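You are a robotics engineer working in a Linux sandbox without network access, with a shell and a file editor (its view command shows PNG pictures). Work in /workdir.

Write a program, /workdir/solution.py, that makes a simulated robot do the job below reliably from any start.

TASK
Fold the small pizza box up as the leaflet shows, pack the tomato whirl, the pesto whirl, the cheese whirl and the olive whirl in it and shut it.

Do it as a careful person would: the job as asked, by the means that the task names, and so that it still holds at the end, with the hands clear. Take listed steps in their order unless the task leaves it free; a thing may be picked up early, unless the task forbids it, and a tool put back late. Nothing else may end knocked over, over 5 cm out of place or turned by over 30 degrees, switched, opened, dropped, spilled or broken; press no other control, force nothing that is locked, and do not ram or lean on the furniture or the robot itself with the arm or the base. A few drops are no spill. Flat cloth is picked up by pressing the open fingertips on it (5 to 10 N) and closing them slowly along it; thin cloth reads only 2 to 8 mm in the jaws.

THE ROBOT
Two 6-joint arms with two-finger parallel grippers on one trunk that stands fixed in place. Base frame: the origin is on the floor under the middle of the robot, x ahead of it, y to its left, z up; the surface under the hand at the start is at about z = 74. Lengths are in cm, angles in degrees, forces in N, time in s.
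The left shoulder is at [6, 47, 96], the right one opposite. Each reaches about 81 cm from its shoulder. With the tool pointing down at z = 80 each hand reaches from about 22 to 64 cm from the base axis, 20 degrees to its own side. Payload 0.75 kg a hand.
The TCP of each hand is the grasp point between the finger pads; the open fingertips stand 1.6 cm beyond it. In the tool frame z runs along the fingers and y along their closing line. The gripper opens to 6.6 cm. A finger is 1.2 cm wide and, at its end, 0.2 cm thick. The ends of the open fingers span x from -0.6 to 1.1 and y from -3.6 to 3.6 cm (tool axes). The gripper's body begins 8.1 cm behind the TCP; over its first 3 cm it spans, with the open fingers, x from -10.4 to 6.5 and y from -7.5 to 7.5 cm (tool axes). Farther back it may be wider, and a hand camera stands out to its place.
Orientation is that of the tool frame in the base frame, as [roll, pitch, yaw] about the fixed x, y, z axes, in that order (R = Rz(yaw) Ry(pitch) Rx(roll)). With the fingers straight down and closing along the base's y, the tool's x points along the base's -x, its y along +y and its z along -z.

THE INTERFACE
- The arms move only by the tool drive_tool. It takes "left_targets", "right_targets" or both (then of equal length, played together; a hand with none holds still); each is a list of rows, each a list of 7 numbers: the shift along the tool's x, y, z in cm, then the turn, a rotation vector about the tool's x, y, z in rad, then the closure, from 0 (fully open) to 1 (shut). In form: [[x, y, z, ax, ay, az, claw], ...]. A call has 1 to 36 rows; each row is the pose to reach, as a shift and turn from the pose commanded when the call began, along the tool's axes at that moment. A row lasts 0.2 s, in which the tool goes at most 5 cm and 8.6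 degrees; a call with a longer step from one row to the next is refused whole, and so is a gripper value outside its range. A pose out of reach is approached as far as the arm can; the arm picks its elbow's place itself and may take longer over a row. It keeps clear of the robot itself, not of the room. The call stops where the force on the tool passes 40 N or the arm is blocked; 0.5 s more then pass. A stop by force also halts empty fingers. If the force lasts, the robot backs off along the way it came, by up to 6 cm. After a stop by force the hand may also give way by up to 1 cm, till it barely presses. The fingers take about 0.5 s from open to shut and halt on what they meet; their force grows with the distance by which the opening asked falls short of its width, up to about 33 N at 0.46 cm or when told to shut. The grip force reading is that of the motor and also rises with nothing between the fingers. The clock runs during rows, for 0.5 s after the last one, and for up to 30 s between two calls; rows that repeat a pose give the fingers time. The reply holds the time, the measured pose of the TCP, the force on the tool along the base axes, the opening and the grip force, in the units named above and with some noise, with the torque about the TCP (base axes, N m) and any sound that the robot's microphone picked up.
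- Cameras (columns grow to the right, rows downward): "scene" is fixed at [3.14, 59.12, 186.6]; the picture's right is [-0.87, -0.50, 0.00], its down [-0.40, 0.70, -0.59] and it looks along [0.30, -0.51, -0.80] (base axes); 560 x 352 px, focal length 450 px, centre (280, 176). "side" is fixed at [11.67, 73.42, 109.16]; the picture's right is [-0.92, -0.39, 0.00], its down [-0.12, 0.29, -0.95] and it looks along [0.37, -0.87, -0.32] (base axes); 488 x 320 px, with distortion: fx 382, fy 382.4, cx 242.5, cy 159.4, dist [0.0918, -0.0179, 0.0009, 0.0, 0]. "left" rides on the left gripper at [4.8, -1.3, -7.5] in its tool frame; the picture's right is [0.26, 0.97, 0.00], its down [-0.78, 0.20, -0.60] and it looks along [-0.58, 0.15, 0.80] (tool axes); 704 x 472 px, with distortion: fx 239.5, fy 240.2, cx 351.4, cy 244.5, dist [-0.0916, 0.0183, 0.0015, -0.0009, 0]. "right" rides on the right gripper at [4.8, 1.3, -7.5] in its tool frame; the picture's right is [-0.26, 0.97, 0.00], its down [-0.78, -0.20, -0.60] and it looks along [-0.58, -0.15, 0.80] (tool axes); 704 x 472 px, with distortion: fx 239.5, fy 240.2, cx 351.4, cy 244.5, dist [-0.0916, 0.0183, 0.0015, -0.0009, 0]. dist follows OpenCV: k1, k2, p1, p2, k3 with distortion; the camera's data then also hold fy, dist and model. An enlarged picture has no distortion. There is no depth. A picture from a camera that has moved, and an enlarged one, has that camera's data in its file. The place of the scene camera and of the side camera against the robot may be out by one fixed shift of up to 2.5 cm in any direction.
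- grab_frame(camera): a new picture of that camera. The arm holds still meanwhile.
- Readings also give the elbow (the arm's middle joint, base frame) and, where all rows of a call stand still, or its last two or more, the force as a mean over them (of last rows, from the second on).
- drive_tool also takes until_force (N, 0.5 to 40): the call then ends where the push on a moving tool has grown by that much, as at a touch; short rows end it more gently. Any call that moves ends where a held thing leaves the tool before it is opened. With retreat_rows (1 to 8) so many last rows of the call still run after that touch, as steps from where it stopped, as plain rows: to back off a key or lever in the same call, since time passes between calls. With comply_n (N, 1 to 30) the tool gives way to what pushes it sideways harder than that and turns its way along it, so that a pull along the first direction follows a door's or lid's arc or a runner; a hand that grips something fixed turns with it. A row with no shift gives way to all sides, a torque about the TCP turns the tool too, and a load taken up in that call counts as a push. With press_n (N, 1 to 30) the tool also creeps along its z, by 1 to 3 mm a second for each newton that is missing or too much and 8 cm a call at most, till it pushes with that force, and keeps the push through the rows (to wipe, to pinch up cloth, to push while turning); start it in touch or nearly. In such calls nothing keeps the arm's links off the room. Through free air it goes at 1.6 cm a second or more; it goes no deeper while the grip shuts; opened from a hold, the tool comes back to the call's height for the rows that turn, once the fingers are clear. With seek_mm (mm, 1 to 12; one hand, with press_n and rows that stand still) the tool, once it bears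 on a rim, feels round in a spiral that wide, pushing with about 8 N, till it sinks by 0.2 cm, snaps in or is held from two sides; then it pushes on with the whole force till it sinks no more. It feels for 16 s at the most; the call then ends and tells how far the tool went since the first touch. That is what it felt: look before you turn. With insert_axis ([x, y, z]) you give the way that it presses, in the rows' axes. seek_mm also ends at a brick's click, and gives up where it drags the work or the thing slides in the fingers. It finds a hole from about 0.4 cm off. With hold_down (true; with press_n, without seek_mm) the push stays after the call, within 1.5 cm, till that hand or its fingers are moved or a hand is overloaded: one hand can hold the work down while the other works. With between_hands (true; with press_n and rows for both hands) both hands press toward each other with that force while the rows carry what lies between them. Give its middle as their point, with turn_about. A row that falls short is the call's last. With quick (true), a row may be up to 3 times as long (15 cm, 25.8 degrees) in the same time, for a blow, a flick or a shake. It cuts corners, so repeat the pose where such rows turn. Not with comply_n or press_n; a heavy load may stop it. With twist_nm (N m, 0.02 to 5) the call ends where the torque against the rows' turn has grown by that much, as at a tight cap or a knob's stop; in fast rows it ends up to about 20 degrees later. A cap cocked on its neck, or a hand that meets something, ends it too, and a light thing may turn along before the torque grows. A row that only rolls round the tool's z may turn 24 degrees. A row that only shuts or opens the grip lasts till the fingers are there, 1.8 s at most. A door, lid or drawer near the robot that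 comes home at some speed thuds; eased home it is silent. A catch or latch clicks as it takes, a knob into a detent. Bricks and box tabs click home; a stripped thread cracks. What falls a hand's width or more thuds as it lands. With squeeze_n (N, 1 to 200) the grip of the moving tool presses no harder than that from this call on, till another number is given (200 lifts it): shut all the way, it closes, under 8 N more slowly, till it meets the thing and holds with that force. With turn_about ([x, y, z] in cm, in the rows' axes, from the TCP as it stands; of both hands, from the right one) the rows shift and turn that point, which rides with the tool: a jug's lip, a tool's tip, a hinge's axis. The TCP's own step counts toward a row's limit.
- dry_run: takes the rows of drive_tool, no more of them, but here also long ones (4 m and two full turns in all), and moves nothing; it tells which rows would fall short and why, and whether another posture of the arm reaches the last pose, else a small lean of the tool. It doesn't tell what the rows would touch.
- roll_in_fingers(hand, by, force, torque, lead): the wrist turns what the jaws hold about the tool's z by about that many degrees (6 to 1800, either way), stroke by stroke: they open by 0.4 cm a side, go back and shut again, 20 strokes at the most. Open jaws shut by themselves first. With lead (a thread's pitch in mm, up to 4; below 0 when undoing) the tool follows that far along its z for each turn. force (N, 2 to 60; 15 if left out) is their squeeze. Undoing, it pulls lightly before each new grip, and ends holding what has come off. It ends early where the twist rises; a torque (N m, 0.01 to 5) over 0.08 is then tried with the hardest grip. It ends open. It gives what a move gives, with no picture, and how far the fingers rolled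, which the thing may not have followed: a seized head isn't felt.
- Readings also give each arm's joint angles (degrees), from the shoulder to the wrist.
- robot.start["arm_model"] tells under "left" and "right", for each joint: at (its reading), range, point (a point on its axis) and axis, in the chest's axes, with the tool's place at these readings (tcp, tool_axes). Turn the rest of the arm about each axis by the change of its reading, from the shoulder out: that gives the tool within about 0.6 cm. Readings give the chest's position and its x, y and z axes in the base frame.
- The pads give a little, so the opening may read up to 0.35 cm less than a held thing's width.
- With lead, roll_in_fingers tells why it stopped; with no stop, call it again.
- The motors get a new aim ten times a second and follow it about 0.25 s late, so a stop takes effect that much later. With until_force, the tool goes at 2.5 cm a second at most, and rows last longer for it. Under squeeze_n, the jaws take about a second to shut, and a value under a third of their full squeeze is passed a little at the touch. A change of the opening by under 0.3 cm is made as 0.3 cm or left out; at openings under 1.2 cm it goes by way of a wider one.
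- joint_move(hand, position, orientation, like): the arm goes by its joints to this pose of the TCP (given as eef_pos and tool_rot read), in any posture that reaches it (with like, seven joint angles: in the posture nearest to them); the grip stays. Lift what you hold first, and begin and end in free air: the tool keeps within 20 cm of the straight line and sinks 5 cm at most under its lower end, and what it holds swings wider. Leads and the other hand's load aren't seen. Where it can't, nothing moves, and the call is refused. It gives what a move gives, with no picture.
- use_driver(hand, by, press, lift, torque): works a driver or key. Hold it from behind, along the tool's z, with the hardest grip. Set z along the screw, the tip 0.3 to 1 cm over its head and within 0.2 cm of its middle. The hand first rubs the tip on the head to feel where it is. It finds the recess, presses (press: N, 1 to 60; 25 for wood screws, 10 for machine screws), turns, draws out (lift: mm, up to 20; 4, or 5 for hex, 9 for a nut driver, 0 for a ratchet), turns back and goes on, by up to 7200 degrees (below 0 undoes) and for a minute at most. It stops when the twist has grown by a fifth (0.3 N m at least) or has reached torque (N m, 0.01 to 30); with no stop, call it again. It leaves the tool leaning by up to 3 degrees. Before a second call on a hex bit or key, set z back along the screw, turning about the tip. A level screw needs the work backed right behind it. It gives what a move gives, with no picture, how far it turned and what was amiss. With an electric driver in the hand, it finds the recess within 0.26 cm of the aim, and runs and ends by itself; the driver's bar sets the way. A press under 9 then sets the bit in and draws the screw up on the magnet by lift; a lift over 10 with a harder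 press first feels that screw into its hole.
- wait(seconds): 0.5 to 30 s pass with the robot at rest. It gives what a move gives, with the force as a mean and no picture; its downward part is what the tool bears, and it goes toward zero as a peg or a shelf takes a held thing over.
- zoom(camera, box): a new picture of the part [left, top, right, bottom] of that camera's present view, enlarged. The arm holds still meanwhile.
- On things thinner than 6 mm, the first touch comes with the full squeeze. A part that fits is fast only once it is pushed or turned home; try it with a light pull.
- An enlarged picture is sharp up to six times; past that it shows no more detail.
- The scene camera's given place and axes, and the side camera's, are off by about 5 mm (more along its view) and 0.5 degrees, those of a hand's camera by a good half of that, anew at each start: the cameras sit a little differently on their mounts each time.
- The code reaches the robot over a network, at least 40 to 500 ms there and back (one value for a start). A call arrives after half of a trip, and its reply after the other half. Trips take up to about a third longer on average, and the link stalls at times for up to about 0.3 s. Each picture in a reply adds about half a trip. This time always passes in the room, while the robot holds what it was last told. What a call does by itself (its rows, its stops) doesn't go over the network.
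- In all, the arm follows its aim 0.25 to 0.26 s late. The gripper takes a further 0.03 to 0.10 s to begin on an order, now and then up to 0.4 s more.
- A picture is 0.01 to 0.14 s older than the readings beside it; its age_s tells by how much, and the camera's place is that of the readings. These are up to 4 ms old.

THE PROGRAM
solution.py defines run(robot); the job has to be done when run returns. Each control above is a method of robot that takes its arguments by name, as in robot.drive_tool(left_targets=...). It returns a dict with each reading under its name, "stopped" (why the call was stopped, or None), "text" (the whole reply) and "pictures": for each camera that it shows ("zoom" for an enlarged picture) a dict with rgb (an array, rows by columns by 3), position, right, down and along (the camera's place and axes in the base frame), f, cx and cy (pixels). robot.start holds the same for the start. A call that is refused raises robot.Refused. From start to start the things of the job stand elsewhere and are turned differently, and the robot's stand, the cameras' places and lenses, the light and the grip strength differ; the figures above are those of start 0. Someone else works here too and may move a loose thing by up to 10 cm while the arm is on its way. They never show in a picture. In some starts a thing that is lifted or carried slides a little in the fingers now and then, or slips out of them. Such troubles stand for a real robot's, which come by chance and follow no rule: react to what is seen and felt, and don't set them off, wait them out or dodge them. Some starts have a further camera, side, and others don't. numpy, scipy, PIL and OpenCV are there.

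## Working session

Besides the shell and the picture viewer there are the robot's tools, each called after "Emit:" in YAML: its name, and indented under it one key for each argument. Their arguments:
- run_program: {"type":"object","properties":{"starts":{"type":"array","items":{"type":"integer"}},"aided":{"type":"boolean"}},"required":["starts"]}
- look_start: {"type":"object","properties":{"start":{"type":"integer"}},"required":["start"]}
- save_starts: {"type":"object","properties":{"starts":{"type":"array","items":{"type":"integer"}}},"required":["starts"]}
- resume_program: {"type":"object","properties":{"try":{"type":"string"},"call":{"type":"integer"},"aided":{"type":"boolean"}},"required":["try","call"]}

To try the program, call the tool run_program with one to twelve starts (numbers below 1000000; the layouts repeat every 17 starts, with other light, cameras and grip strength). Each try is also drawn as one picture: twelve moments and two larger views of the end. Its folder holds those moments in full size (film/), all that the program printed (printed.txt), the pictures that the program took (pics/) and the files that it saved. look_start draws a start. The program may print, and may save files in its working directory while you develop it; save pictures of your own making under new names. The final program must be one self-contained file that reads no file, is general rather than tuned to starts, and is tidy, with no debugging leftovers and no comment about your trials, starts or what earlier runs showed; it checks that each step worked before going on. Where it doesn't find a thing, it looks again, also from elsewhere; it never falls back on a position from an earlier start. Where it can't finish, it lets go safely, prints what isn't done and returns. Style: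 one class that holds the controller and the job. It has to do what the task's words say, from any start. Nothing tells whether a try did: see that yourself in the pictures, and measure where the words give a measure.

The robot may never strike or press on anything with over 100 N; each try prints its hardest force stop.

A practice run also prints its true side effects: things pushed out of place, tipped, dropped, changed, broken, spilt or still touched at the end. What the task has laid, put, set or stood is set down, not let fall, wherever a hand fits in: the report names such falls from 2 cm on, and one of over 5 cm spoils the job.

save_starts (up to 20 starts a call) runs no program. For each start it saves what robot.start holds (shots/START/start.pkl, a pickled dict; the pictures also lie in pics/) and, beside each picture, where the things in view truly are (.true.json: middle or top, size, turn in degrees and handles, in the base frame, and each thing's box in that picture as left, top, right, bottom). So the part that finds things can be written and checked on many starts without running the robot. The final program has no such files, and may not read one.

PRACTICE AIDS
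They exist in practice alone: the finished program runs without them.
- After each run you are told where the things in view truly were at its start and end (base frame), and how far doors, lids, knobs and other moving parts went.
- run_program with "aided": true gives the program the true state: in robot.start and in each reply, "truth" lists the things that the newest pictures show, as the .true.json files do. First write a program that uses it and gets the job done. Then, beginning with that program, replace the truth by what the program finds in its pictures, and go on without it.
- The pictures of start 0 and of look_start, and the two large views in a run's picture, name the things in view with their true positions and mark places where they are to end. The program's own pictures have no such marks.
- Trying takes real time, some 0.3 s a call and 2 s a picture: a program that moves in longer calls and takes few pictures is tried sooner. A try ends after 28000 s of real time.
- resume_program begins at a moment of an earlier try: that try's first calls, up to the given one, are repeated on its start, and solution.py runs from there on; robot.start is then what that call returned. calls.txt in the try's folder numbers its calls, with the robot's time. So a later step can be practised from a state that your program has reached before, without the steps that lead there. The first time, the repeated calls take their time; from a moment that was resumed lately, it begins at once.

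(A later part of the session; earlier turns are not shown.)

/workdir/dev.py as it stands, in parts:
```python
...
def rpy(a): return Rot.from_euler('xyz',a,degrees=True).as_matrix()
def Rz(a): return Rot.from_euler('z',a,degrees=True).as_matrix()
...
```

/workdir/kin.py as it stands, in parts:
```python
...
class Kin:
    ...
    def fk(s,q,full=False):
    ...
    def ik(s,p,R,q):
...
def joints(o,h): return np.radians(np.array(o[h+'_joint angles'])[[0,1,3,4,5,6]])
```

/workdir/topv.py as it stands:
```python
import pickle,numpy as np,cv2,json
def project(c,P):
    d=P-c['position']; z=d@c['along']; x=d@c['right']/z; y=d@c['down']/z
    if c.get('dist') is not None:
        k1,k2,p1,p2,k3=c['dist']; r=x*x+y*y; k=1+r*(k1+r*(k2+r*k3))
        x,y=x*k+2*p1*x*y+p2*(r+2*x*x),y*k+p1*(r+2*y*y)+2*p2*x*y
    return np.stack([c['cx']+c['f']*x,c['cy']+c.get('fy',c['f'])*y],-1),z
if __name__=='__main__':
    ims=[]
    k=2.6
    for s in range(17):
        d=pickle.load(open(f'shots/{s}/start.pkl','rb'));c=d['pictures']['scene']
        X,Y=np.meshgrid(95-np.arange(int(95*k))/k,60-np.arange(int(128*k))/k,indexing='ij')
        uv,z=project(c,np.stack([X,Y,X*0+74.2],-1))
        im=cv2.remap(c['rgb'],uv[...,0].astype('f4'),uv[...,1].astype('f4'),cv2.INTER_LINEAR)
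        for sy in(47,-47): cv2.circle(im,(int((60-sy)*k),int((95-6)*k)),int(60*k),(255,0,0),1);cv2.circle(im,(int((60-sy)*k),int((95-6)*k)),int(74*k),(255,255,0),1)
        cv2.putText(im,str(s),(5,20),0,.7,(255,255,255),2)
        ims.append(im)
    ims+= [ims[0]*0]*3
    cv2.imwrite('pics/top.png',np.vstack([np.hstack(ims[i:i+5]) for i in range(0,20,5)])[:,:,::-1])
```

```bash
cd /workdir; python3 - <<'E'
import pickle,numpy as np
from kin import *
np.set_printoptions(suppress=True,precision=2,linewidth=200)
st,data=pickle.load(open('runs/007_start4/lag.pkl','rb'))
for hh in('left','right'):
    K=Kin(st['arm_model'][hh]);rows=[]
    for h,p,R,q0,o,pic in data:
        if h!=hh or o['stopped']: continue
        q=joints(o,h);qc,e=K.ik(p,R,q)
        if e>.1 or np.abs(qc-q).max()>.06: continue
        _,_,J,P=K.fk(q,True)
        F=np.array(o[h+'_force'])
        tw=np.cross(J[3:].T[:3],P[4]-P[:3])@F/100
        rows.append((np.degrees(qc-q),np.degrees(q-q0),tw,J[:3].T@F/100,F,o[h+'_wrist_torque']))
    for r in rows[:14]: print(hh[0],'lag',r[0],'dq',np.sign(r[1]).astype(int),'tw',r[2],'F',r[4].round(),r[5])
E
```

```text
l lag [ 0.26  1.41 -0.85 -1.77 -0.14  1.42] dq [ 1  1  1 -1 -1  1] tw [ 0.04 -1.81  1.13] F [-6.  8.  3.] [0.29, 0.03, 0.22]
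l lag [-0.18  0.15  0.06 -0.94 -0.39  0.6 ] dq [-1  1  1 -1 -1 -1] tw [ 0.18  0.23 -1.52] F [ 4. -6.  1.] [0.27, 0.06, 0.25]
l lag [-0.19  0.87  0.16 -1.37 -0.51  1.12] dq [-1  0  1 -1 -1  1] tw [ 0.46 -1.17 -1.41] F [ 1. -3.  3.] [0.22, 0.08, 0.25]
l lag [ 0.06 -1.37 -0.66 -0.49 -0.26  0.82] dq [-1 -1 -1  1  1 -1] tw [0.58 3.71 1.91] F [ 0. -2. -8.] [-0.21, -0.19, -0.07]
l lag [ 0.42  0.2   0.27 -1.83 -0.82  1.6 ] dq [ 1 -1  1 -1 -1  1] tw [ 0.03  0.2  -1.47] F [ 5. -6.  2.] [0.21, 0.25, 0.05]
l lag [ 0.22 -0.69  0.22 -1.5  -0.61  1.37] dq [ 1  0  1 -1 -1  1] tw [-0.63  1.49 -1.72] F [ 9. -9. -0.] [0.31, 0.23, 0.09]
l lag [-0.19 -1.08 -0.32 -0.51 -0.23  0.45] dq [-1 -1  1  1  1  1] tw [0.42 3.26 1.8 ] F [ 1. -2. -7.] [-0.24, -0.23, -0.11]
l lag [ 0.03  1.14 -0.53 -0.74 -0.78  0.42] dq [-1  1 -1  0 -1  1] tw [ 0.45 -1.84  1.52] F [-9.  8. -1.] [0.24, 0.23, 0.08]
l lag [-0.18  1.06 -0.38 -0.54 -0.8   0.14] dq [-1  1 -1  0 -1 -1] tw [ 0.64 -1.53  1.4 ] F [-8.  7. -1.] [0.32, 0.17, 0.08]
l lag [ 0.04 -0.91  0.3  -0.5  -0.34  0.2 ] dq [-1 -1  1  1  1 -1] tw [ 0.34  2.85 -1.19] F [10. -9. -1.] [-0.1, -0.32, 0.06]
l lag [ 0.41  0.99 -0.43 -1.03 -1.02  0.79] dq [ 1  0 -1  1  0  0] tw [-0.42 -2.05  1.09] F [-8.  7.  0.] [0.14, 0.35, -0.09]
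l lag [ 0.37  0.98 -0.41 -1.07 -0.44  0.85] dq [ 0  1 -1 -1  0  1] tw [-0.19 -1.22  2.09] F [-9.  8. -3.] [-0.21, -0.25, 0.11]
l lag [-0.1  -0.74  0.44  0.71 -0.87 -0.75] dq [-1 -1  1  1 -1 -1] tw [-0.03  2.28 -1.27] F [ 9. -6. -2.] [0.06, 0.24, -0.27]
l lag [ 0.24  0.28 -0.34 -0.18 -0.69  0.04] dq [ 1 -1  1 -1 -1  1] tw [-0.33 -0.16  0.65] F [-2.  3. -1.] [0.09, 0.27, -0.25]
r lag [ 0.23  0.44 -0.88 -0.33 -0.34  0.39] dq [ 1  1 -1 -1 -1  1] tw [-0.03 -1.73  1.38] F [-6. -9. -2.] [-0.24, 0.22, -0.05]
r lag [-0.27  0.07  0.69  0.09 -0.83 -0.25] dq [-1  1  1  1 -1 -1] tw [ 0.31 -2.12 -1.8 ] F [0. 2. 6.] [-0.28, 0.13, -0.04]
r lag [ 0.21 -0.1   0.6  -0.04 -0.61  0.27] dq [-1  0  1  0 -1 -1] tw [-0.42 -1.15 -1.56] F [3. 2. 4.] [-0.06, 0.04, 0.0]
r lag [-0.12  0.42  0.51  0.34 -1.19  0.14] dq [-1  1  1  1 -1 -1] tw [ 0.08 -1.78 -1.51] F [1. 1. 5.] [-0.16, 0.15, 0.04]
r lag [-0.16  0.24 -0.38  0.08 -0.31 -0.05] dq [-1  1 -1  1  1 -1] tw [ 0.68 -1.67  1.68] F [-10.  -7.   2.] [0.1, -0.26, -0.07]
r lag [ 0.16  0.28 -0.55 -0.38 -0.63  0.72] dq [ 0  1 -1  1 -1 -1] tw [-0.06 -1.97  1.5 ] F [-8. -8.  2.] [-0.12, 0.28, 0.11]
r lag [ 0.07  0.18 -0.56  0.25 -0.19 -0.55] dq [ 1  1 -1 -1  1 -1] tw [-0.09 -1.77  1.94] F [ -8. -12.   1.] [0.27, -0.09, -0.08]
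r lag [ 0.16 -0.46  0.44  0.37 -0.83 -0.02] dq [ 1 -1  1 -1 -1  1] tw [-0.24 -0.05 -1.41] F [4. 5. 1.] [-0.24, 0.2, 0.0]
r lag [-0.16 -0.92  0.46  0.66 -0.44 -0.55] dq [-1  0  1  0 -1 -1] tw [ 0.45  1.   -1.16] F [ 4.  7. -1.] [0.07, -0.06, -0.01]
r lag [-0.24 -1.85 -0.27 -0.06 -0.29  0.49] dq [-1 -1 -1 -1  1  1] tw [0.38 3.28 2.05] F [ 0.  2. -8.] [0.17, -0.2, 0.07]
r lag [ 0.17  0.37 -0.79 -0.28 -0.12  0.71] dq [ 1 -1 -1 -1  1  1] tw [-0.23 -0.74  1.95] F [-7. -8. -4.] [0.23, -0.14, 0.01]
r lag [ 0.13 -0.6  -0.24 -0.14 -0.31  0.53] dq [ 0  1 -1 -1  1  1] tw [-0.44  0.28  1.57] F [-4. -5. -4.] [0.24, -0.12, 0.01]
r lag [ 0.09  0.2  -0.18 -0.11 -0.81  0.2 ] dq [ 1  1 -1 -1 -1 -1] tw [-0.35 -2.22  0.96] F [-6. -9.  2.] [-0.09, 0.18, -0.08]
r lag [-0.03  0.38 -0.87  0.09  0.1   0.14] dq [-1  1 -1  1  1 -1] tw [-0.19 -1.88  1.56] F [ -8. -11.   0.] [0.18, -0.21, 0.03]
```

```bash
cd /workdir; python3 - <<'E'
import pickle,numpy as np
from kin import *
np.set_printoptions(suppress=True,precision=2,linewidth=200)
st,data=pickle.load(open('runs/007_start4/lag.pkl','rb'))
for hh in('left','right'):
    K=Kin(st['arm_model'][hh]);A=[];B=[];G=[]
    for h,p,R,q0,o,pic in data:
        if h!=hh or o['stopped']: continue
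        q=joints(o,h);qc,e=K.ik(p,R,q)
        if e>.1 or np.abs(qc-q).max()>.06: continue
        _,_,J,P=K.fk(q,True)
        F=np.array(o[h+'_force']);ax=J[3:].T
        tw=np.r_[np.cross(ax[:3],P[4]-P[:3])@F/100,0,0,0]+ax@o[h+'_wrist_torque']
        A.append(np.degrees(qc-q));B.append(-tw)
        G.append(np.cross(ax,(p-8*R[:,2])-P)@[0,0,-1.]/100)
    A=np.array(A);B=np.array(B);G=np.array(G)
    for j in range(6):
        X=np.c_[B[:,j],np.ones(len(A)),G[:,j]]; c=np.linalg.lstsq(X,A[:,j],rcond=None)[0]
        print(hh,j,'kp %.0f Nm/rad'%(57.3/c[0]),'off deg %.2f grav %.2f res %.2f'%(c[1],c[2],(A[:,j]-X@c).std()),'tau std %.2f'%B[:,j].std())
E
```

```text
left 0 kp 184 Nm/rad off deg 0.11 grav 0.00 res 0.18 tau std 0.29
left 1 kp 111 Nm/rad off deg -0.02 grav 0.77 res 0.13 tau std 1.75
left 2 kp 184 Nm/rad off deg 0.66 grav -2.06 res 0.24 tau std 1.32
left 3 kp 16 Nm/rad off deg -0.74 grav -7.12 res 0.39 tau std 0.07
left 4 kp 74 Nm/rad off deg -0.27 grav -4.45 res 0.22 tau std 0.32
left 5 kp -10 Nm/rad off deg 0.54 grav -295.12 res 0.34 tau std 0.05
right 0 kp 171 Nm/rad off deg -0.03 grav 0.00 res 0.18 tau std 0.32
right 1 kp 117 Nm/rad off deg 0.76 grav -2.77 res 0.18 tau std 1.92
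right 2 kp 156 Nm/rad off deg 0.60 grav -1.83 res 0.18 tau std 1.43
right 3 kp 28 Nm/rad off deg 0.09 grav -11.54 res 0.28 tau std 0.07
right 4 kp 55 Nm/rad off deg -0.07 grav -8.61 res 0.18 tau std 0.27
right 5 kp 47 Nm/rad off deg 0.21 grav -289.46 res 0.37 tau std 0.05
```

```bash
cd /workdir
python3 - <<'E'
import pickle,numpy as np,cv2
st,data=pickle.load(open('runs/007_start4/lag.pkl','rb'))
P=[d[5] for d in data if d[5] is not None]
print(P[0].keys())
ims=[P[i]['rgb'] for i in (0,3,6,11,13,17)]
cv2.imwrite('pics/m.png',cv2.resize(np.vstack([np.hstack(ims[:3]),np.hstack(ims[3:])]),None,fx=.8,fy=.8,interpolation=cv2.INTER_AREA)[:,:,::-1])
E
```

```text
dict_keys(['position', 'right', 'down', 'along', 'f', 'cx', 'cy', 'fy', 'dist', 'model', 'age_s', 'rgb'])
```

View /workdir/pics/m.png

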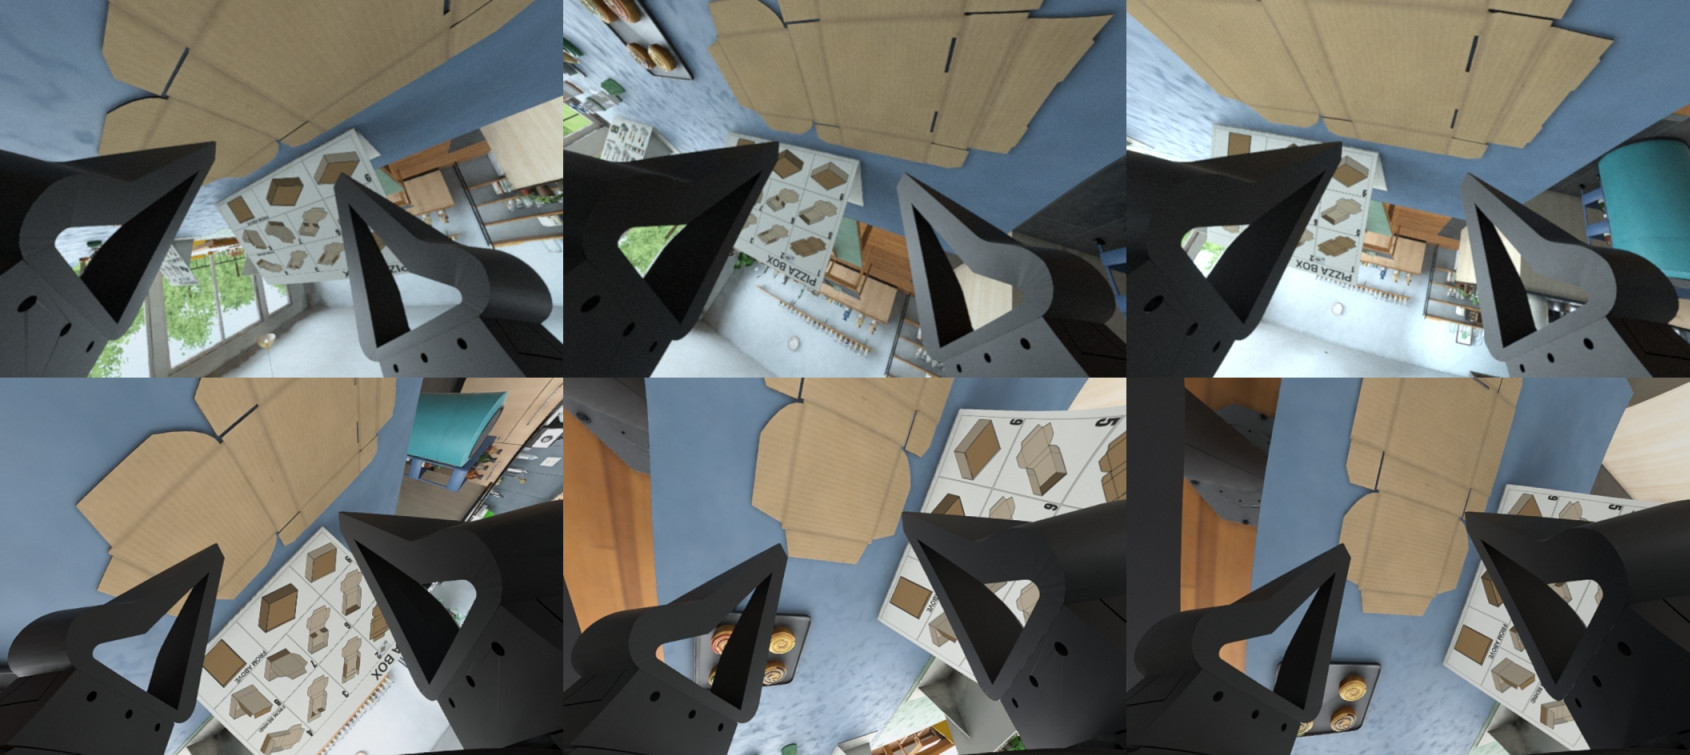

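```bash
cd /workdir; cat > vis.py <<'E'
import numpy as np, cv2
from scipy.spatial.transform import Rotation as Rot
CARD=.3
def _panels():
    P=[('base',None,(0,0),(0,1),[(-8.15,-8.65),(8.15,-8.65),(8.15,8.65),(-8.15,8.65)])]
    def sym(h): return h+[(-x,y) for x,y in h[::-1]]
    P+=[('front','base',(0,-8.65),(0,-1),sym([(8.3,-8.65),(8.3,-13.75)])),
        ('top','front',(0,-13.75),(0,-1),sym([(7.9,-13.75),(7.9,-14.5)])),
        ('inner','top',(0,-14.5),(0,-1),sym([(7.9,-14.5),(7.6,-19.5),(6.2,-19.5),(6.1,-19.8),(2.9,-19.8),(2.8,-19.5)])),
        ('back','base',(0,8.65),(0,1),sym([(8.15,8.65),(8.15,13.75)])),
        ('lid','back',(0,13.75),(0,1),sym([(7.7,13.75),(7.7,14.35),(7.7,29.3),(7.7,30.05)])),
        ('flap','lid',(0,30.05),(0,1),sym([(7.15,30.05),(6.05,34.35)]))]
    for k,t in((1,'R'),(-1,'L')):
        m=lambda p:[(k*x,y) for x,y in p]
        P+=[('side'+t,'base',(8.15*k,0),(k,0),m([(8.15,-8.33),(13.25,-8.33),(13.25,8.33),(8.15,8.33)])),
            ('fear'+t,'side'+t,(0,-8.33),(0,-1),m([(8.44,-8.33),(13.1,-8.33),(13.1,-12.4),(12.1,-14.35),(8.44,-14.35)])),
            ('bear'+t,'side'+t,(0,8.33),(0,1),m([(8.44,8.33),(13.1,8.33),(13.1,12.15),(12.1,14.15),(8.44,14.15)])),
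            ('wing'+t,'lid',(7.7*k,0),(k,0),m([(7.7,14.35),(8.7,14.6),(9.6,15.35),(10.8,16.8),(12,19.1),(12,27.75),(7.7,29.3)]))]
    return P
PANELS=_panels(); NAMES=[p[0] for p in PANELS]; IX={n:i for i,n in enumerate(NAMES)}; NP=len(NAMES)
SLOTS=[[(k*2.65,-8.33),(k*6.35,-8.33),(k*6.35,-7.87),(k*2.65,-7.87)] for k in(1,-1)]
def rv(v): return cv2.Rodrigues(np.asarray(v,float))[0]
class Model:
    def __init__(s):
        s.parent=[IX.get(p[1],-1) for p in PANELS]
        s.hinge=np.array([[*p[2],CARD/2] for p in PANELS]); s.axis=np.array([np.cross([*p[3],0],[0,0,1.]) for p in PANELS])
        s.chain=np.zeros((NP,NP))
        for i in range(1,NP): s.chain[i]=s.chain[s.parent[i]]; s.chain[i,i]=1
        s.label=np.full((1200,600),-1,np.int16)
        for i,p in enumerate(PANELS): cv2.fillPoly(s.label,[np.round((np.array(p[4])+[15,22])*20*16).astype(np.int32)],i,shift=4)
        rows=[]
        for i,poly,hole in[(i,p[4],1) for i,p in enumerate(PANELS)]+[(0,p,-1) for p in SLOTS]:
            a=np.array(poly,float); b=np.roll(a,-1,0); turn=np.sign((a[:,0]*b[:,1]-a[:,1]*b[:,0]).sum())*hole
            for p,q in zip(a,b):
                L=np.linalg.norm(q-p); t=(q-p)/L; n=turn*np.array([t[1],-t[0]]); m=int(round(L/.7))
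                for u in(np.arange(m)+.5)/max(m,1):
                    x=p+u*(q-p); j=s.at(x+.08*n); crease=-1
                    if j>=0 and j!=i:
                        if s.parent[j]==i: crease=j
                        elif s.parent[i]==j: crease=i
                    rows.append((i,crease,*x,*t,*n,L/m))
        r=np.array(rows); z=np.zeros((len(r),1))
        s.own=r[:,0].astype(int); s.crease=r[:,1].astype(int); s.pt=np.c_[r[:,2:4],z]; s.tan=np.c_[r[:,4:6],z]; s.out=np.c_[r[:,6:8],z]; s.len=r[:,8]
    def at(s,p):
        i=np.clip(np.round((p[...,:2]+[15,22])*20),0,[599,1199]).astype(int); return s.label[i[...,1],i[...,0]]
    def frames(s,R,o,ang):
        Rs=np.empty((NP,3,3));ts=np.empty((NP,3)); Rs[0],ts[0]=R,o
        for i in range(1,NP):
            j=s.parent[i]; r=rv(s.axis[i]*np.radians(ang[i])); Rs[i]=Rs[j]@r; ts[i]=ts[j]+Rs[j]@(s.hinge[i]-r@s.hinge[i])
        return Rs,ts
    def edges(s,R,o,ang,eye):
        Rs,ts=s.frames(R,o,ang); e=np.einsum('pij,pi->pj',Rs,eye-ts); inner=e[:,2]>CARD/2
        fold=np.where(s.crease>=0,ang[s.crease],0)
        p=s.pt.copy(); p[:,2]=CARD*inner[s.own]
        p-=s.out*(CARD/2*np.tan(np.radians(np.clip(fold,0,130))/2)*inner[s.own])[:,None]
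        Ro=Rs[s.own]; X=np.einsum('nij,nj->ni',Ro,p)+ts[s.own]
        loc=np.einsum('pij,npi->npj',Rs,X[:,None]-ts)
        lam=(CARD*inner-e[:,2])/(loc[...,2]-e[:,2]+1e-9)
        hit=(s.at(e+lam[...,None]*(loc-e))==np.arange(NP))&(lam>0)&((1-lam)*np.linalg.norm(X-eye,axis=1)[:,None]>.25)
        ok=~hit.any(1)&((s.crease<0)|(fold>25))
        return X,np.einsum('nij,nj->ni',Ro,s.tan),np.einsum('nij,nj->ni',Ro,s.out),ok,Rs,ts
M=Model()
class View:
    def __init__(s,c):
        s.c=c; s.eye=np.array(c['position'],float); s.A=np.array([c['right'],c['down'],c['along']],float)
        u,_,v=np.linalg.svd(s.A); s.A=u@v
        s.f=np.array([c['f'],c.get('fy') or c['f']]); s.c0=np.array([c['cx'],c['cy']],float)
        s.k=c.get('dist') if c.get('dist') is not None else[0]*5
        im=cv2.GaussianBlur(c['rgb'].astype('f4'),(0,0),.7)+6; s.H,s.W=im.shape[:2]
        L=np.log(im); s.lum=L.mean(2); s.warm=L[...,0]-L[...,2]; s.green=L[...,1]-(L[...,0]+L[...,2])/2
        foot=np.s_[-60:,np.r_[:90,s.W-90:s.W]]
        w0=np.median(s.warm[foot]); s.warm-=np.clip(w0,-.2,.2)
        dark=((np.abs(cv2.blur(s.warm,(3,3)))<.17)&(s.lum<np.log(95))).astype('u1')
        dark=cv2.morphologyEx(cv2.morphologyEx(dark,cv2.MORPH_OPEN,np.ones((3,3))),cv2.MORPH_CLOSE,np.ones((5,5)))
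        big=cv2.morphologyEx(dark,cv2.MORPH_OPEN,np.ones((15,15)))
        n,lab=cv2.connectedComponents(dark); keep=np.zeros(n,'u1'); keep[np.unique(lab[big>0])]=1
        s.hand=keep[lab]; s.block=cv2.dilate(s.hand,np.ones((7,7)))
        s.card=np.clip((s.warm-.2)/.12,0,1)
        s.feat=np.dstack([s.lum,s.warm,s.card,1-s.block]).astype('f4')
    def project(s,X):
        d=(X-s.eye)@s.A.T; z=np.maximum(d[...,2],.5); x,y=d[...,0]/z,d[...,1]/z
        k1,k2,p1,p2,k3=s.k; r=np.minimum(x*x+y*y,6); k=1+r*(k1+r*(k2+r*k3))
        return np.stack([x*k+2*p1*x*y+p2*(r+2*x*x),y*k+p1*(r+2*y*y)+2*p2*x*y],-1)*s.f+s.c0
    def ray(s,uv):
        uv=np.asarray(uv,float); K=np.array([[s.f[0],0,s.c0[0]],[0,s.f[1],s.c0[1]],[0,0,1]])
        xy=cv2.undistortPointsIter(uv.reshape(-1,1,2),K,np.array(s.k,float),None,None,(1,30,0)).reshape(uv.shape)
        return np.concatenate([xy,np.ones(uv.shape[:-1]+(1,))],-1)@s.A
    def lines(s,R,o,ang,use,reach):
        X,T,O,ok,Rs,ts=M.edges(R,o,ang,s.eye); uv=s.project(X)
        ok&=use[M.own]&(uv>4).all(1)&(uv<[s.W-5,s.H-5]).all(1)&((X-s.eye)@s.A[2]>2)
        i=np.flatnonzero(ok); X,uv=X[i],uv[i]
        if len(i)<3: return None
        t=(s.project(X+.01*T[i])-uv)*100; size=np.linalg.norm(t,axis=1)+1e-6; t/=size[:,None]; n=t[:,::-1]*[1,-1]
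        wide=((s.project(X+.01*O[i])-uv)*n).sum(1)*100; n*=np.sign(wide)[:,None]
        size=size*M.len[i]; d=np.arange(-reach-3,reach+4)
        G=uv[:,None,None]+d[None,None,:,None]*n[:,None,None]+(np.array([-.3,0,.3])[None,:,None,None]*size[:,None,None,None])*t[:,None,None]
        G=G.reshape(-1,len(d),2).astype('f4')
        F=cv2.remap(s.feat,G[...,0],G[...,1],cv2.INTER_LINEAR).reshape(len(i),3,len(d),4).mean(1)
        g=np.hypot((F[:,2:,0]-F[:,:-2,0])/.1,(F[:,2:,1]-F[:,:-2,1])/.1)
        peak=np.clip(g[:,2:-2]/(np.maximum(g[:,1:-3],g[:,3:-1])+1e-6),0,1)**4
        g=g[:,2:-2]; like=g*g/(1+g*g)*peak*(.1+.9*F[:,:-6,2])
        free=np.minimum(F[:,:-6,3],F[:,6:,3])>.99
        w=np.clip(size/10,0,1)
        return dict(i=i,X=X,uv=uv,n=n,like=like*free,free=free[:,reach],w=w,d=d[3:-3],Rs=Rs,ts=ts)
    def score(s,R,o,ang,use,sig=1.5):
        L=s.lines(R,o,ang,use,int(2*sig)+1)
        if L is None: return -1e3,0
        m=(L['like']*np.exp(-.5*(L['d']/sig)**2)).max(1); w=L['w']*L['free']
        return (w*(m-.3)).sum(),w.sum()
    def refine(s,R,o,ang,prior,use,sigs):
        R0,o0,a0,sd,mid=prior; ang=ang.copy()
        for sig in sigs:
            L=s.lines(R,o,ang,use,int(2.5*sig)+1)
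            if L is None: break
            p=L['like']*np.exp(-.5*(L['d']/sig)**2); m=p.sum(1)+1e-9; mu=(p*L['d']).sum(1)/m
            var=(p*L['d']**2).sum(1)/m-mu**2
            w=L['w']*m/(m+.3)/(var+.15*sig*sig+1)*.3
            X=L['X']; g=np.stack([((s.project(X+.01*e)-L['uv'])*L['n']).sum(1)*100 for e in np.eye(3)],1)
            ax=np.einsum('pij,pj->pi',L['Rs'],M.axis); hp=np.einsum('pij,pj->pi',L['Rs'],M.hinge)+L['ts']
            c=o+R@mid
            J=np.c_[g,np.radians(np.cross(X-c,g)),np.radians((np.cross(X[:,None]-hp,g[:,None])*ax).sum(2))*M.chain[M.own[L['i']]]]
            off=np.r_[o0+R0@mid-c,Rot.from_matrix(R0@R.T).as_rotvec(degrees=True),a0-ang]
            x=np.zeros(len(sd))
            for _ in range(3):
                v=w/(1+((J@x-mu)/(sig+.5))**2); H=J.T@(J*v[:,None])+np.diag(sd**-2.)
                x=np.linalg.solve(H,J.T@(v*mu)+off/sd**2)
            R=rv(np.radians(x[3:6]))@R; o=c+x[:3]-R@mid; ang+=x[6:]
            s.sd=np.sqrt(np.diag(np.linalg.inv(H)))
        return R,o,ang
    def draw(s,R,o,ang):
        im=s.c['rgb'].copy(); im[s.hand>0]=im[s.hand>0]//2+np.array([40,0,40],'u1')
        L=s.lines(R,o,ang,np.ones(NP,bool),3)
        if L:
            for uv,l,f in zip(L['uv'],L['like'].max(1),L['free']):
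                if f: cv2.circle(im,tuple(np.round(uv*8).astype(int)),10,(0,255,0) if l>.35 else (255,0,0),-1,cv2.LINE_AA,3)
        return im
E
cat > t1.py <<'E'
import pickle,time
from vis import *
from dev import Rz,rpy
st,data=pickle.load(open('runs/007_start4/lag.pkl','rb'))
b=st['truth'][0];R0=Rz(b['yaw']);o0=np.array([*b['centre'][:2],74.]);a0=np.zeros(NP);use=np.ones(NP,bool);ims=[];rng=np.random.default_rng(0)
for h,p,R,q0,o,pic in data:
    if pic is None: continue
    t=time.time();V=View(pic);tip=np.array(o[h+'_eef_pos']);best=None
    sd=np.r_[2,2,1,4,4,4,np.full(NP,.1)];mid=R0.T@(tip-o0)
    for k in range(8):
        r=rv(np.radians(rng.normal(0,2.5,3))*(k>0))
        f=V.refine(r@R0,tip+r@(o0-tip)+rng.normal(0,.4,3)*(k>0),a0,(R0,o0,a0,sd,mid),use,[16,12,9,6,4,3,2,1.5,1.2])
        sc=V.score(*f,use)
        if best is None or sc>best[0]: best=sc,f,k,V.sd
    R1,o1,_=best[1]; E=R0@R1.T; w=Rot.from_matrix(E).as_rotvec(degrees=True); Rt=rpy(o[h+'_tool_rot'])
    print(h[0],np.round(best[0]),best[2],'rot',w,'tool',Rt.T@w,'pos',o0+E@(tip-o1)-tip,'sd',best[3][:6],round(time.time()-t,1))
    ims.append(V.draw(*best[1]))
ims=[ims[i] for i in(0,3,6,11,13,17)]
cv2.imwrite('pics/m.png',cv2.resize(np.vstack([np.hstack(ims[:3]),np.hstack(ims[3:])]),None,fx=.8,fy=.8,interpolation=cv2.INTER_AREA)[:,:,::-1])
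E
python3 t1.py
```

```text
l [ 61. 104.] 3 rot [-2.67 -0.41 -2.19] tool [ 1.77 -2.99  0.27] pos [-1.26 -1.07  0.32] sd [0.1  0.15 0.08 0.3  0.34 0.31] 0.3
l [44. 74.] 2 rot [-2.49 -2.66 -1.42] tool [ 1.09 -3.59  1.09] pos [-0.26 -0.67  0.44] sd [0.57 0.38 0.29 0.75 0.79 0.85] 0.3
l [-25. 142.] 0 rot [-1.97 -2.23 -0.74] tool [2.92 0.8  0.47] pos [-0.59 -1.    0.56] sd [0.44 0.37 0.26 0.66 1.07 0.29] 0.3
l [ 85. 146.] 6 rot [-0.9  -3.49  1.03] tool [-0.3  -3.73  0.29] pos [-0.21 -0.3   0.35] sd [0.14 0.14 0.1  0.24 0.37 0.13] 0.3
l [ 83. 146.] 0 rot [ 0.6  -3.07  2.  ] tool [-2.53 -2.68  0.46] pos [-0.    0.19 -0.03] sd [0.12 0.13 0.13 0.25 0.36 0.15] 0.3
l [ 54. 159.] 6 rot [-2.37 -2.83 -0.67] tool [ 2.97 -2.23  0.53] pos [-0.69 -0.8   0.31] sd [0.07 0.1  0.05 0.2  0.29 0.12] 0.3
l [ 74. 131.] 0 rot [-2.46 -2.09 -1.63] tool [ 2.68 -2.38  0.48] pos [-0.86 -1.07  0.34] sd [0.12 0.12 0.13 0.19 0.43 0.28] 0.3
l [ 60. 105.] 5 rot [-1.38 -3.01 -0.15] tool [ 3.22 -0.75  0.27] pos [-0.34 -0.77  0.19] sd [0.34 0.29 0.24 0.52 0.88 0.28] 0.3
l [ 55. 117.] 5 rot [-0.66 -3.25  0.97] tool [ 2.58 -2.28  0.24] pos [-0.23 -0.41  0.23] sd [0.23 0.22 0.21 0.39 0.59 0.23] 0.3
l [ 68. 122.] 6 rot [-0.27 -3.17  1.57] tool [-2.83 -2.1   0.46] pos [ 0.11  0.13 -0.02] sd [0.17 0.12 0.16 0.27 0.46 0.22] 0.3
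r [ 73. 136.] 5 rot [ 2.76 -1.18 -2.96] tool [-1.63 -1.91  3.39] pos [-0.17  0.76  0.72] sd [0.18 0.17 0.21 0.29 0.46 0.17] 0.3
r [ 68. 118.] 5 rot [ 2.52  0.05 -2.34] tool [-1.65 -1.12  2.81] pos [-0.29  0.53  0.98] sd [0.1  0.09 0.12 0.23 0.4  0.19] 0.3
r [ 68. 125.] 6 rot [ 2.2  -0.51 -3.29] tool [-0.16 -2.38  3.2 ] pos [-0.26  0.84  0.87] sd [0.05 0.08 0.09 0.2  0.29 0.15] 0.3
r [49. 83.] 1 rot [ 2.3  -0.76 -2.87] tool [-2.07  0.24  3.13] pos [0.09 0.54 0.74] sd [0.36 0.35 0.2  0.81 0.91 0.35] 0.2
r [ 60. 103.] 4 rot [ 3.01 -1.13 -2.68] tool [ 0.32 -2.56  3.3 ] pos [-0.32  1.02  0.81] sd [0.17 0.14 0.14 0.32 0.56 0.24] 0.3
r [ 62. 120.] 0 rot [ 3.75  0.29 -1.33] tool [-2.3  -1.11  3.07] pos [-0.71  1.24  0.78] sd [0.08 0.06 0.08 0.15 0.31 0.15] 0.3
r [ 74. 132.] 5 rot [ 1.26 -2.   -3.44] tool [-0.66 -2.54  3.25] pos [0.24 0.74 0.46] sd [0.19 0.14 0.21 0.28 0.48 0.14] 0.3
r [53. 88.] 1 rot [ 2.31 -0.13 -2.97] tool [-2.06  0.44  3.12] pos [0.03 0.38 0.78] sd [0.34 0.22 0.3  0.4  0.89 0.28] 0.3
r [ 60. 105.] 0 rot [ 4.34  0.   -1.13] tool [-2.03 -1.96  3.48] pos [-0.88  1.11  0.81] sd [0.37 0.32 0.17 0.41 0.5  0.42] 0.3
r [ 64. 115.] 5 rot [ 1.52 -0.82 -2.99] tool [-1.04 -1.96  2.65] pos [0.03 0.46 0.77] sd [0.17 0.13 0.19 0.26 0.49 0.22] 0.3
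```

View /workdir/pics/m.png

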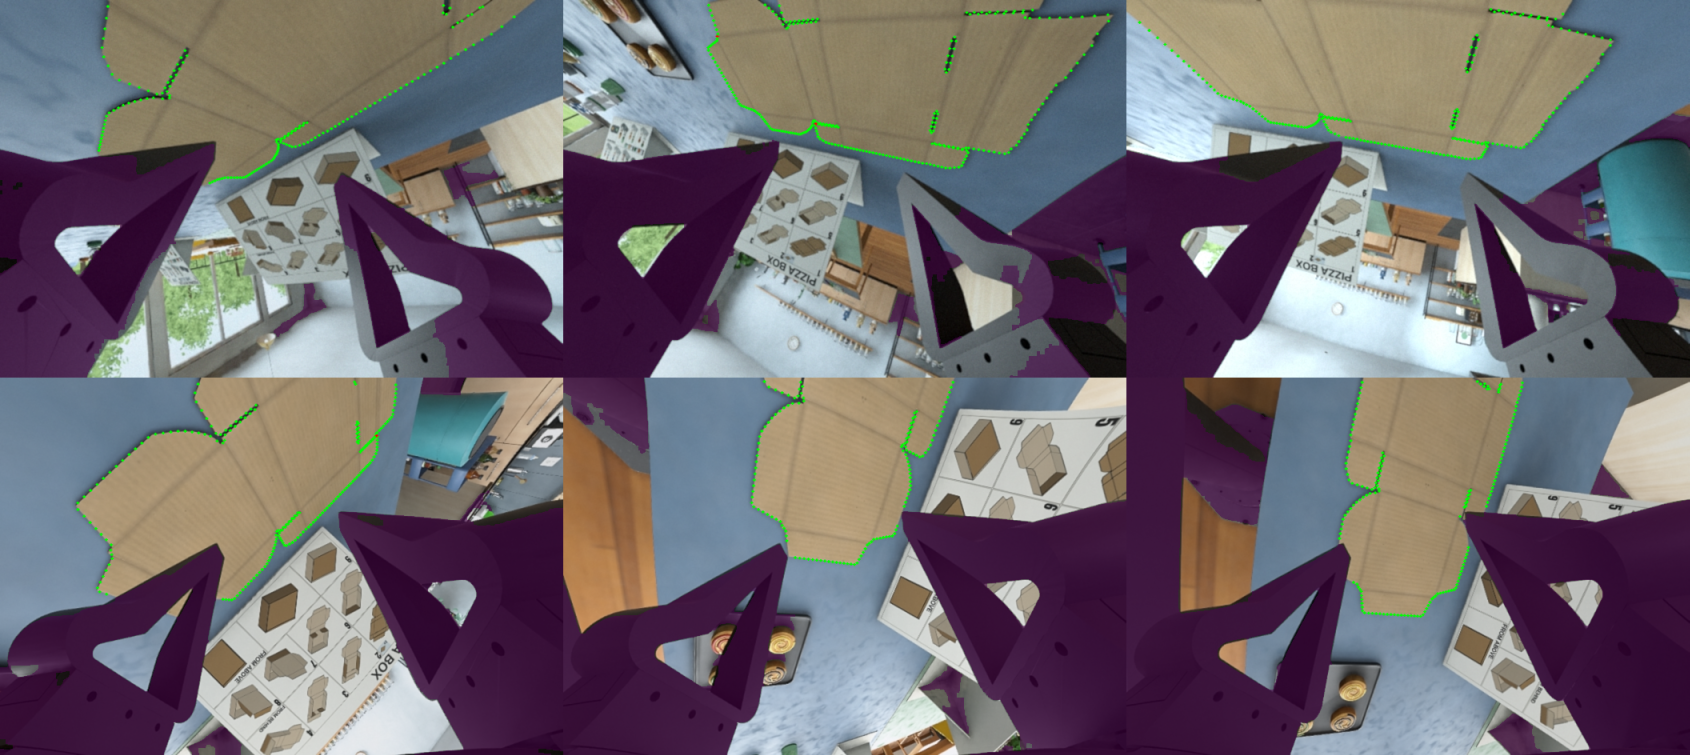

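```bash
cd /workdir; cat > t1.py <<'E'
import pickle,time
from vis import *
from kin import *
from dev import Rz,rpy
st,data=pickle.load(open('runs/007_start4/lag.pkl','rb'))
b=st['truth'][0];R0=Rz(b['yaw']);o0=np.array([*b['centre'][:2],74.]);a0=np.zeros(NP);use=np.ones(NP,bool);ims=[];rng=np.random.default_rng(0)
for h,p,R,q0,o,pic in data:
    if pic is None: continue
    K=Kin(st['arm_model'][h]);q=joints(o,h);pk,Rk,J,P=K.fk(q,True)
    t=time.time();V=View(pic);tip=np.array(o[h+'_eef_pos']);best=None
    sd=np.r_[2,2,1,4,4,4,np.full(NP,.1)];mid=R0.T@(tip-o0)
    for k in range(20):
        r=rv(np.radians(rng.normal(0,2.5,3))*(k>0))
        f=V.refine(r@R0,tip+r@(o0-tip)+rng.normal(0,.4,3)*(k>0),a0,(R0,o0,a0,sd,mid),use,[16,12,9,6,4,3,2,1.5,1.2])
        sc=V.score(*f,use)
        if best is None or sc>best[0]: best=sc,f,k,V.sd
    R1,o1,_=best[1]; E=R0@R1.T; w=Rot.from_matrix(E).as_rotvec(); Rt=rpy(o[h+'_tool_rot'])
    dp=o0+E@(tip-o1)-tip; dq=np.degrees(np.linalg.solve(J,np.r_[dp,w]))
    G=np.cross(J[3:].T,(pk-10*Rk[:,2]-2*Rk[:,0])-P)@[0,0,-1.]
    print(h[0],'q',np.degrees(q).round(),'dq',dq.round(1),'G',G.round(),'dir',np.sign(q-q0).astype(int),'sd',best[3][3:6].max().round(1),'fk',pk-tip)
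E
python3 t1.py
```

```text
l q [ 55.  23. 105. -48.  28.  36.] dq [ 1.3 -1.2  2.  -2.3 -3.2  3.1] G [ 0. 48. 30.  3.  3. -1.] dir [ 1  1  1 -1 -1  1] sd 0.3 fk [-0.05 -0.01 -0.06]
l q [ 49.  21.  95. -10.  27.  17.] dq [ 0.6 -0.9  2.2 -1.2 -4.9  0.6] G [ 0. 51. 35.  1.  7.  0.] dir [-1 -1 -1  1  1 -1] sd 0.8 fk [-0.    0.03 -0.07]
l q [ 49.  12.  99. -11.  38. 113.] dq [ 1.5 -0.9  1.3 -2.  -3.1  2.4] G [ 0. 45. 33.  3.  4.  1.] dir [-1 -1  1  1  1  1] sd 1.1 fk [-0.03 -0.03  0.04]
l q [ 37.   4. 108.  15.  41.  11.] dq [ 1.5 -1.8  2.5 -2.3 -4.7  2.7] G [ 0. 42. 34. -1.  6.  1.] dir [-1 -1  1  1  1 -1] sd 0.4 fk [-0.01 -0.01  0.04]
l q [ 35.   0. 121.  45.  34. -29.] dq [ 1.5 -1.5  2.1 -1.6 -4.9  1.8] G [ 0. 38. 32. -3.  3.  1.] dir [-1 -1  1  1 -1 -1] sd 0.4 fk [-0.01  0.02  0.  ]
l q [52. 25. 94. -9. 42. 67.] dq [ 1.6 -1.5  2.9 -2.4 -4.7  2.8] G [ 0. 48. 31.  2.  4.  1.] dir [ 1  1 -1 -1  1  1] sd 0.3 fk [-0.02 -0.04  0.04]
l q [ 48.   8. 115. -29.  35.  60.] dq [ 1.8 -1.3  2.2 -2.8 -3.5  3.6] G [ 0. 41. 31.  3.  4.  0.] dir [-1 -1  1 -1 -1 -1] sd 0.4 fk [ 0.03 -0.01  0.05]
l q [45. 12. 96. -3. 57. 98.] dq [ 1.6 -1.3  2.  -1.9 -3.7  2.4] G [ 0. 43. 31.  2.  2.  0.] dir [-1  1 -1  1  1  1] sd 0.9 fk [0.02 0.01 0.04]
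l q [ 38.   0. 113.  15.  44.  68.] dq [ 1.8 -1.6  2.1 -2.5 -4.2  3.1] G [ 0. 38. 32.  0.  4.  1.] dir [-1 -1  1  1 -1 -1] sd 0.6 fk [-0.    0.01 -0.01]
l q [ 38.   3. 118.  37.  35. -45.] dq [ 1.  -1.3  2.3 -0.5 -4.7  0.5] G [ 0. 39. 32. -3.  4.  0.] dir [ 1  1  1  1 -1 -1] sd 0.5 fk [ 0.01 -0.01 -0.02]
r q [55. 10. 96. -9. 58. 51.] dq [ 1.  -0.8  0.2 -0.8 -1.7  4.6] G [ 0. 44. 33.  3.  4.  0.] dir [ 1  1 -1 -1 -1  1] sd 0.5 fk [ 0.03 -0.02 -0.01]
r q [ 48.  16. 111.  12.  16.  47.] dq [ 0.9 -1.2  0.5 -1.3 -1.5  4.8] G [ 0. 45. 31.  1.  7.  1.] dir [-1  1  1  1 -1 -1] sd 0.4 fk [-0.02 -0.02 -0.  ]
r q [54. 25. 98.  8. 34. 10.] dq [ 1.2 -0.9  0.3 -1.4 -1.9  5.4] G [ 0. 49. 31. -0.  6.  0.] dir [ 1  1 -1 -1  1 -1] sd 0.3 fk [-0.04 -0.04 -0.06]
r q [ 43.  11. 101.  -1.  48.  96.] dq [ 0.5 -0.8  0.1 -0.2 -1.4  3.7] G [ 0. 43. 31.  2.  3.  1.] dir [-1 -1 -1 -1  1  1] sd 0.9 fk [ 0.03  0.02 -0.  ]
r q [ 51.  21.  94. -12.  47.  -1.] dq [ 1.1 -0.9  0.3 -0.7 -1.8  4.7] G [ 0. 49. 32.  1.  5. -0.] dir [ 1  1 -1 -1 -1 -1] sd 0.6 fk [-0.01 -0.04  0.01]
r q [ 51.  18. 114. -40.  24.  63.] dq [ 1.2 -0.9  0.1  0.4 -1.4  3.5] G [ 0. 44. 29.  3.  3.  0.] dir [ 1 -1  1 -1 -1  1] sd 0.3 fk [ 0.03 -0.01 -0.01]
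r q [45. 11. 95.  3. 66. 35.] dq [ 1.  -0.5 -0.1 -1.2 -2.   4.7] G [ 0. 43. 32.  1.  3.  0.] dir [-1 -1 -1  1  1 -1] sd 0.5 fk [-0.03  0.04  0.01]
r q [49. 13. 96.  7. 46. 96.] dq [ 0.3 -0.9  0.4  0.1 -1.6  3.4] G [ 0. 45. 32.  1.  4.  1.] dir [ 1 -1  1  1 -1  1] sd 0.9 fk [-0.01  0.   -0.02]
r q [ 56.  11. 105. -39.  36.  51.] dq [ 1.4 -1.   0.5 -0.7 -1.6  4.9] G [ 0. 45. 34.  4.  4. -0.] dir [ 1 -1  1 -1 -1 -1] sd 0.5 fk [0.   0.01 0.02]
r q [ 44.   9. 106.  13.  40.  40.] dq [ 0.9 -0.9  0.3 -1.5 -1.7  4.7] G [ 0. 43. 33.  0.  5.  1.] dir [-1  1 -1  1  1 -1] sd 0.5 fk [-0.03  0.   -0.01]
```

```bash
cd /workdir
python3 - <<'E'
import pickle,numpy as np,cv2
from dev import rpy
from vis import View
np.set_printoptions(suppress=True,precision=2,linewidth=200)
ims=[]
for s in range(17):
    d=pickle.load(open(f'shots/{s}/start.pkl','rb'));out=[]
    for h in('left','right'):
        c=d['pictures'][h];R=rpy(d[h+'_tool_rot']);p=np.array(d[h+'_eef_pos'])
        out+=[R.T@(c['position']-p),R.T@c['along'],c['f'],round(c['cx']),round(c['cy']),c['rgb'].shape[:2]]
        if s in(0,4,7):
            V=View(c);im=cv2.resize(c['rgb'],None,fx=3,fy=3,interpolation=cv2.INTER_CUBIC)
            im=(255*(im/255.)**.6).astype('u1')
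            for y in(-3.3,3.3):
                for x in(-.6,0,1.1):
                    for z in(1.6,0,-2): cv2.circle(im,tuple((V.project(p+R@[x,y,z])*3+1).astype(int)),3,(255,0,0) if z>1 else (0,255,255),-1)
            ims.append(im[380:900,600:1500])
    if s<8: print(s,*out)
cv2.imwrite('pics/m.png',np.vstack([np.hstack(ims[i:i+2]) for i in(0,2,4)])[:,:,::-1])
E
```

```text
0 [ 4.78 -1.27 -7.37] [-0.58  0.15  0.8 ] 239.5 351 244 (472, 704) [ 4.77  1.27 -7.42] [-0.58 -0.15  0.8 ] 239.5 351 244 (472, 704)
1 [ 4.81 -1.27 -7.39] [-0.58  0.15  0.8 ] 239.5 351 244 (472, 704) [ 4.81  1.34 -7.4 ] [-0.58 -0.15  0.8 ] 239.5 351 244 (472, 704)
2 [ 4.84 -1.29 -7.4 ] [-0.58  0.15  0.8 ] 239.5 351 244 (472, 704) [ 4.89  1.29 -7.39] [-0.58 -0.15  0.8 ] 239.5 351 244 (472, 704)
3 [ 4.81 -1.27 -7.44] [-0.58  0.15  0.8 ] 239.5 351 244 (472, 704) [ 4.87  1.36 -7.36] [-0.58 -0.15  0.8 ] 239.5 351 244 (472, 704)
4 [ 4.84 -1.3  -7.42] [-0.58  0.15  0.8 ] 239.5 351 244 (472, 704) [ 4.9   1.26 -7.42] [-0.58 -0.15  0.8 ] 239.5 351 244 (472, 704)
5 [ 4.85 -1.26 -7.4 ] [-0.58  0.15  0.8 ] 239.5 351 244 (472, 704) [ 4.89  1.28 -7.41] [-0.58 -0.15  0.8 ] 239.5 351 244 (472, 704)
6 [ 4.82 -1.31 -7.4 ] [-0.58  0.15  0.8 ] 239.5 351 244 (472, 704) [ 4.82  1.22 -7.42] [-0.58 -0.15  0.8 ] 239.5 351 244 (472, 704)
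7 [ 4.84 -1.28 -7.4 ] [-0.58  0.15  0.8 ] 239.5 351 244 (472, 704) [ 4.91  1.32 -7.44] [-0.58 -0.15  0.8 ] 239.5 351 244 (472, 704)
```

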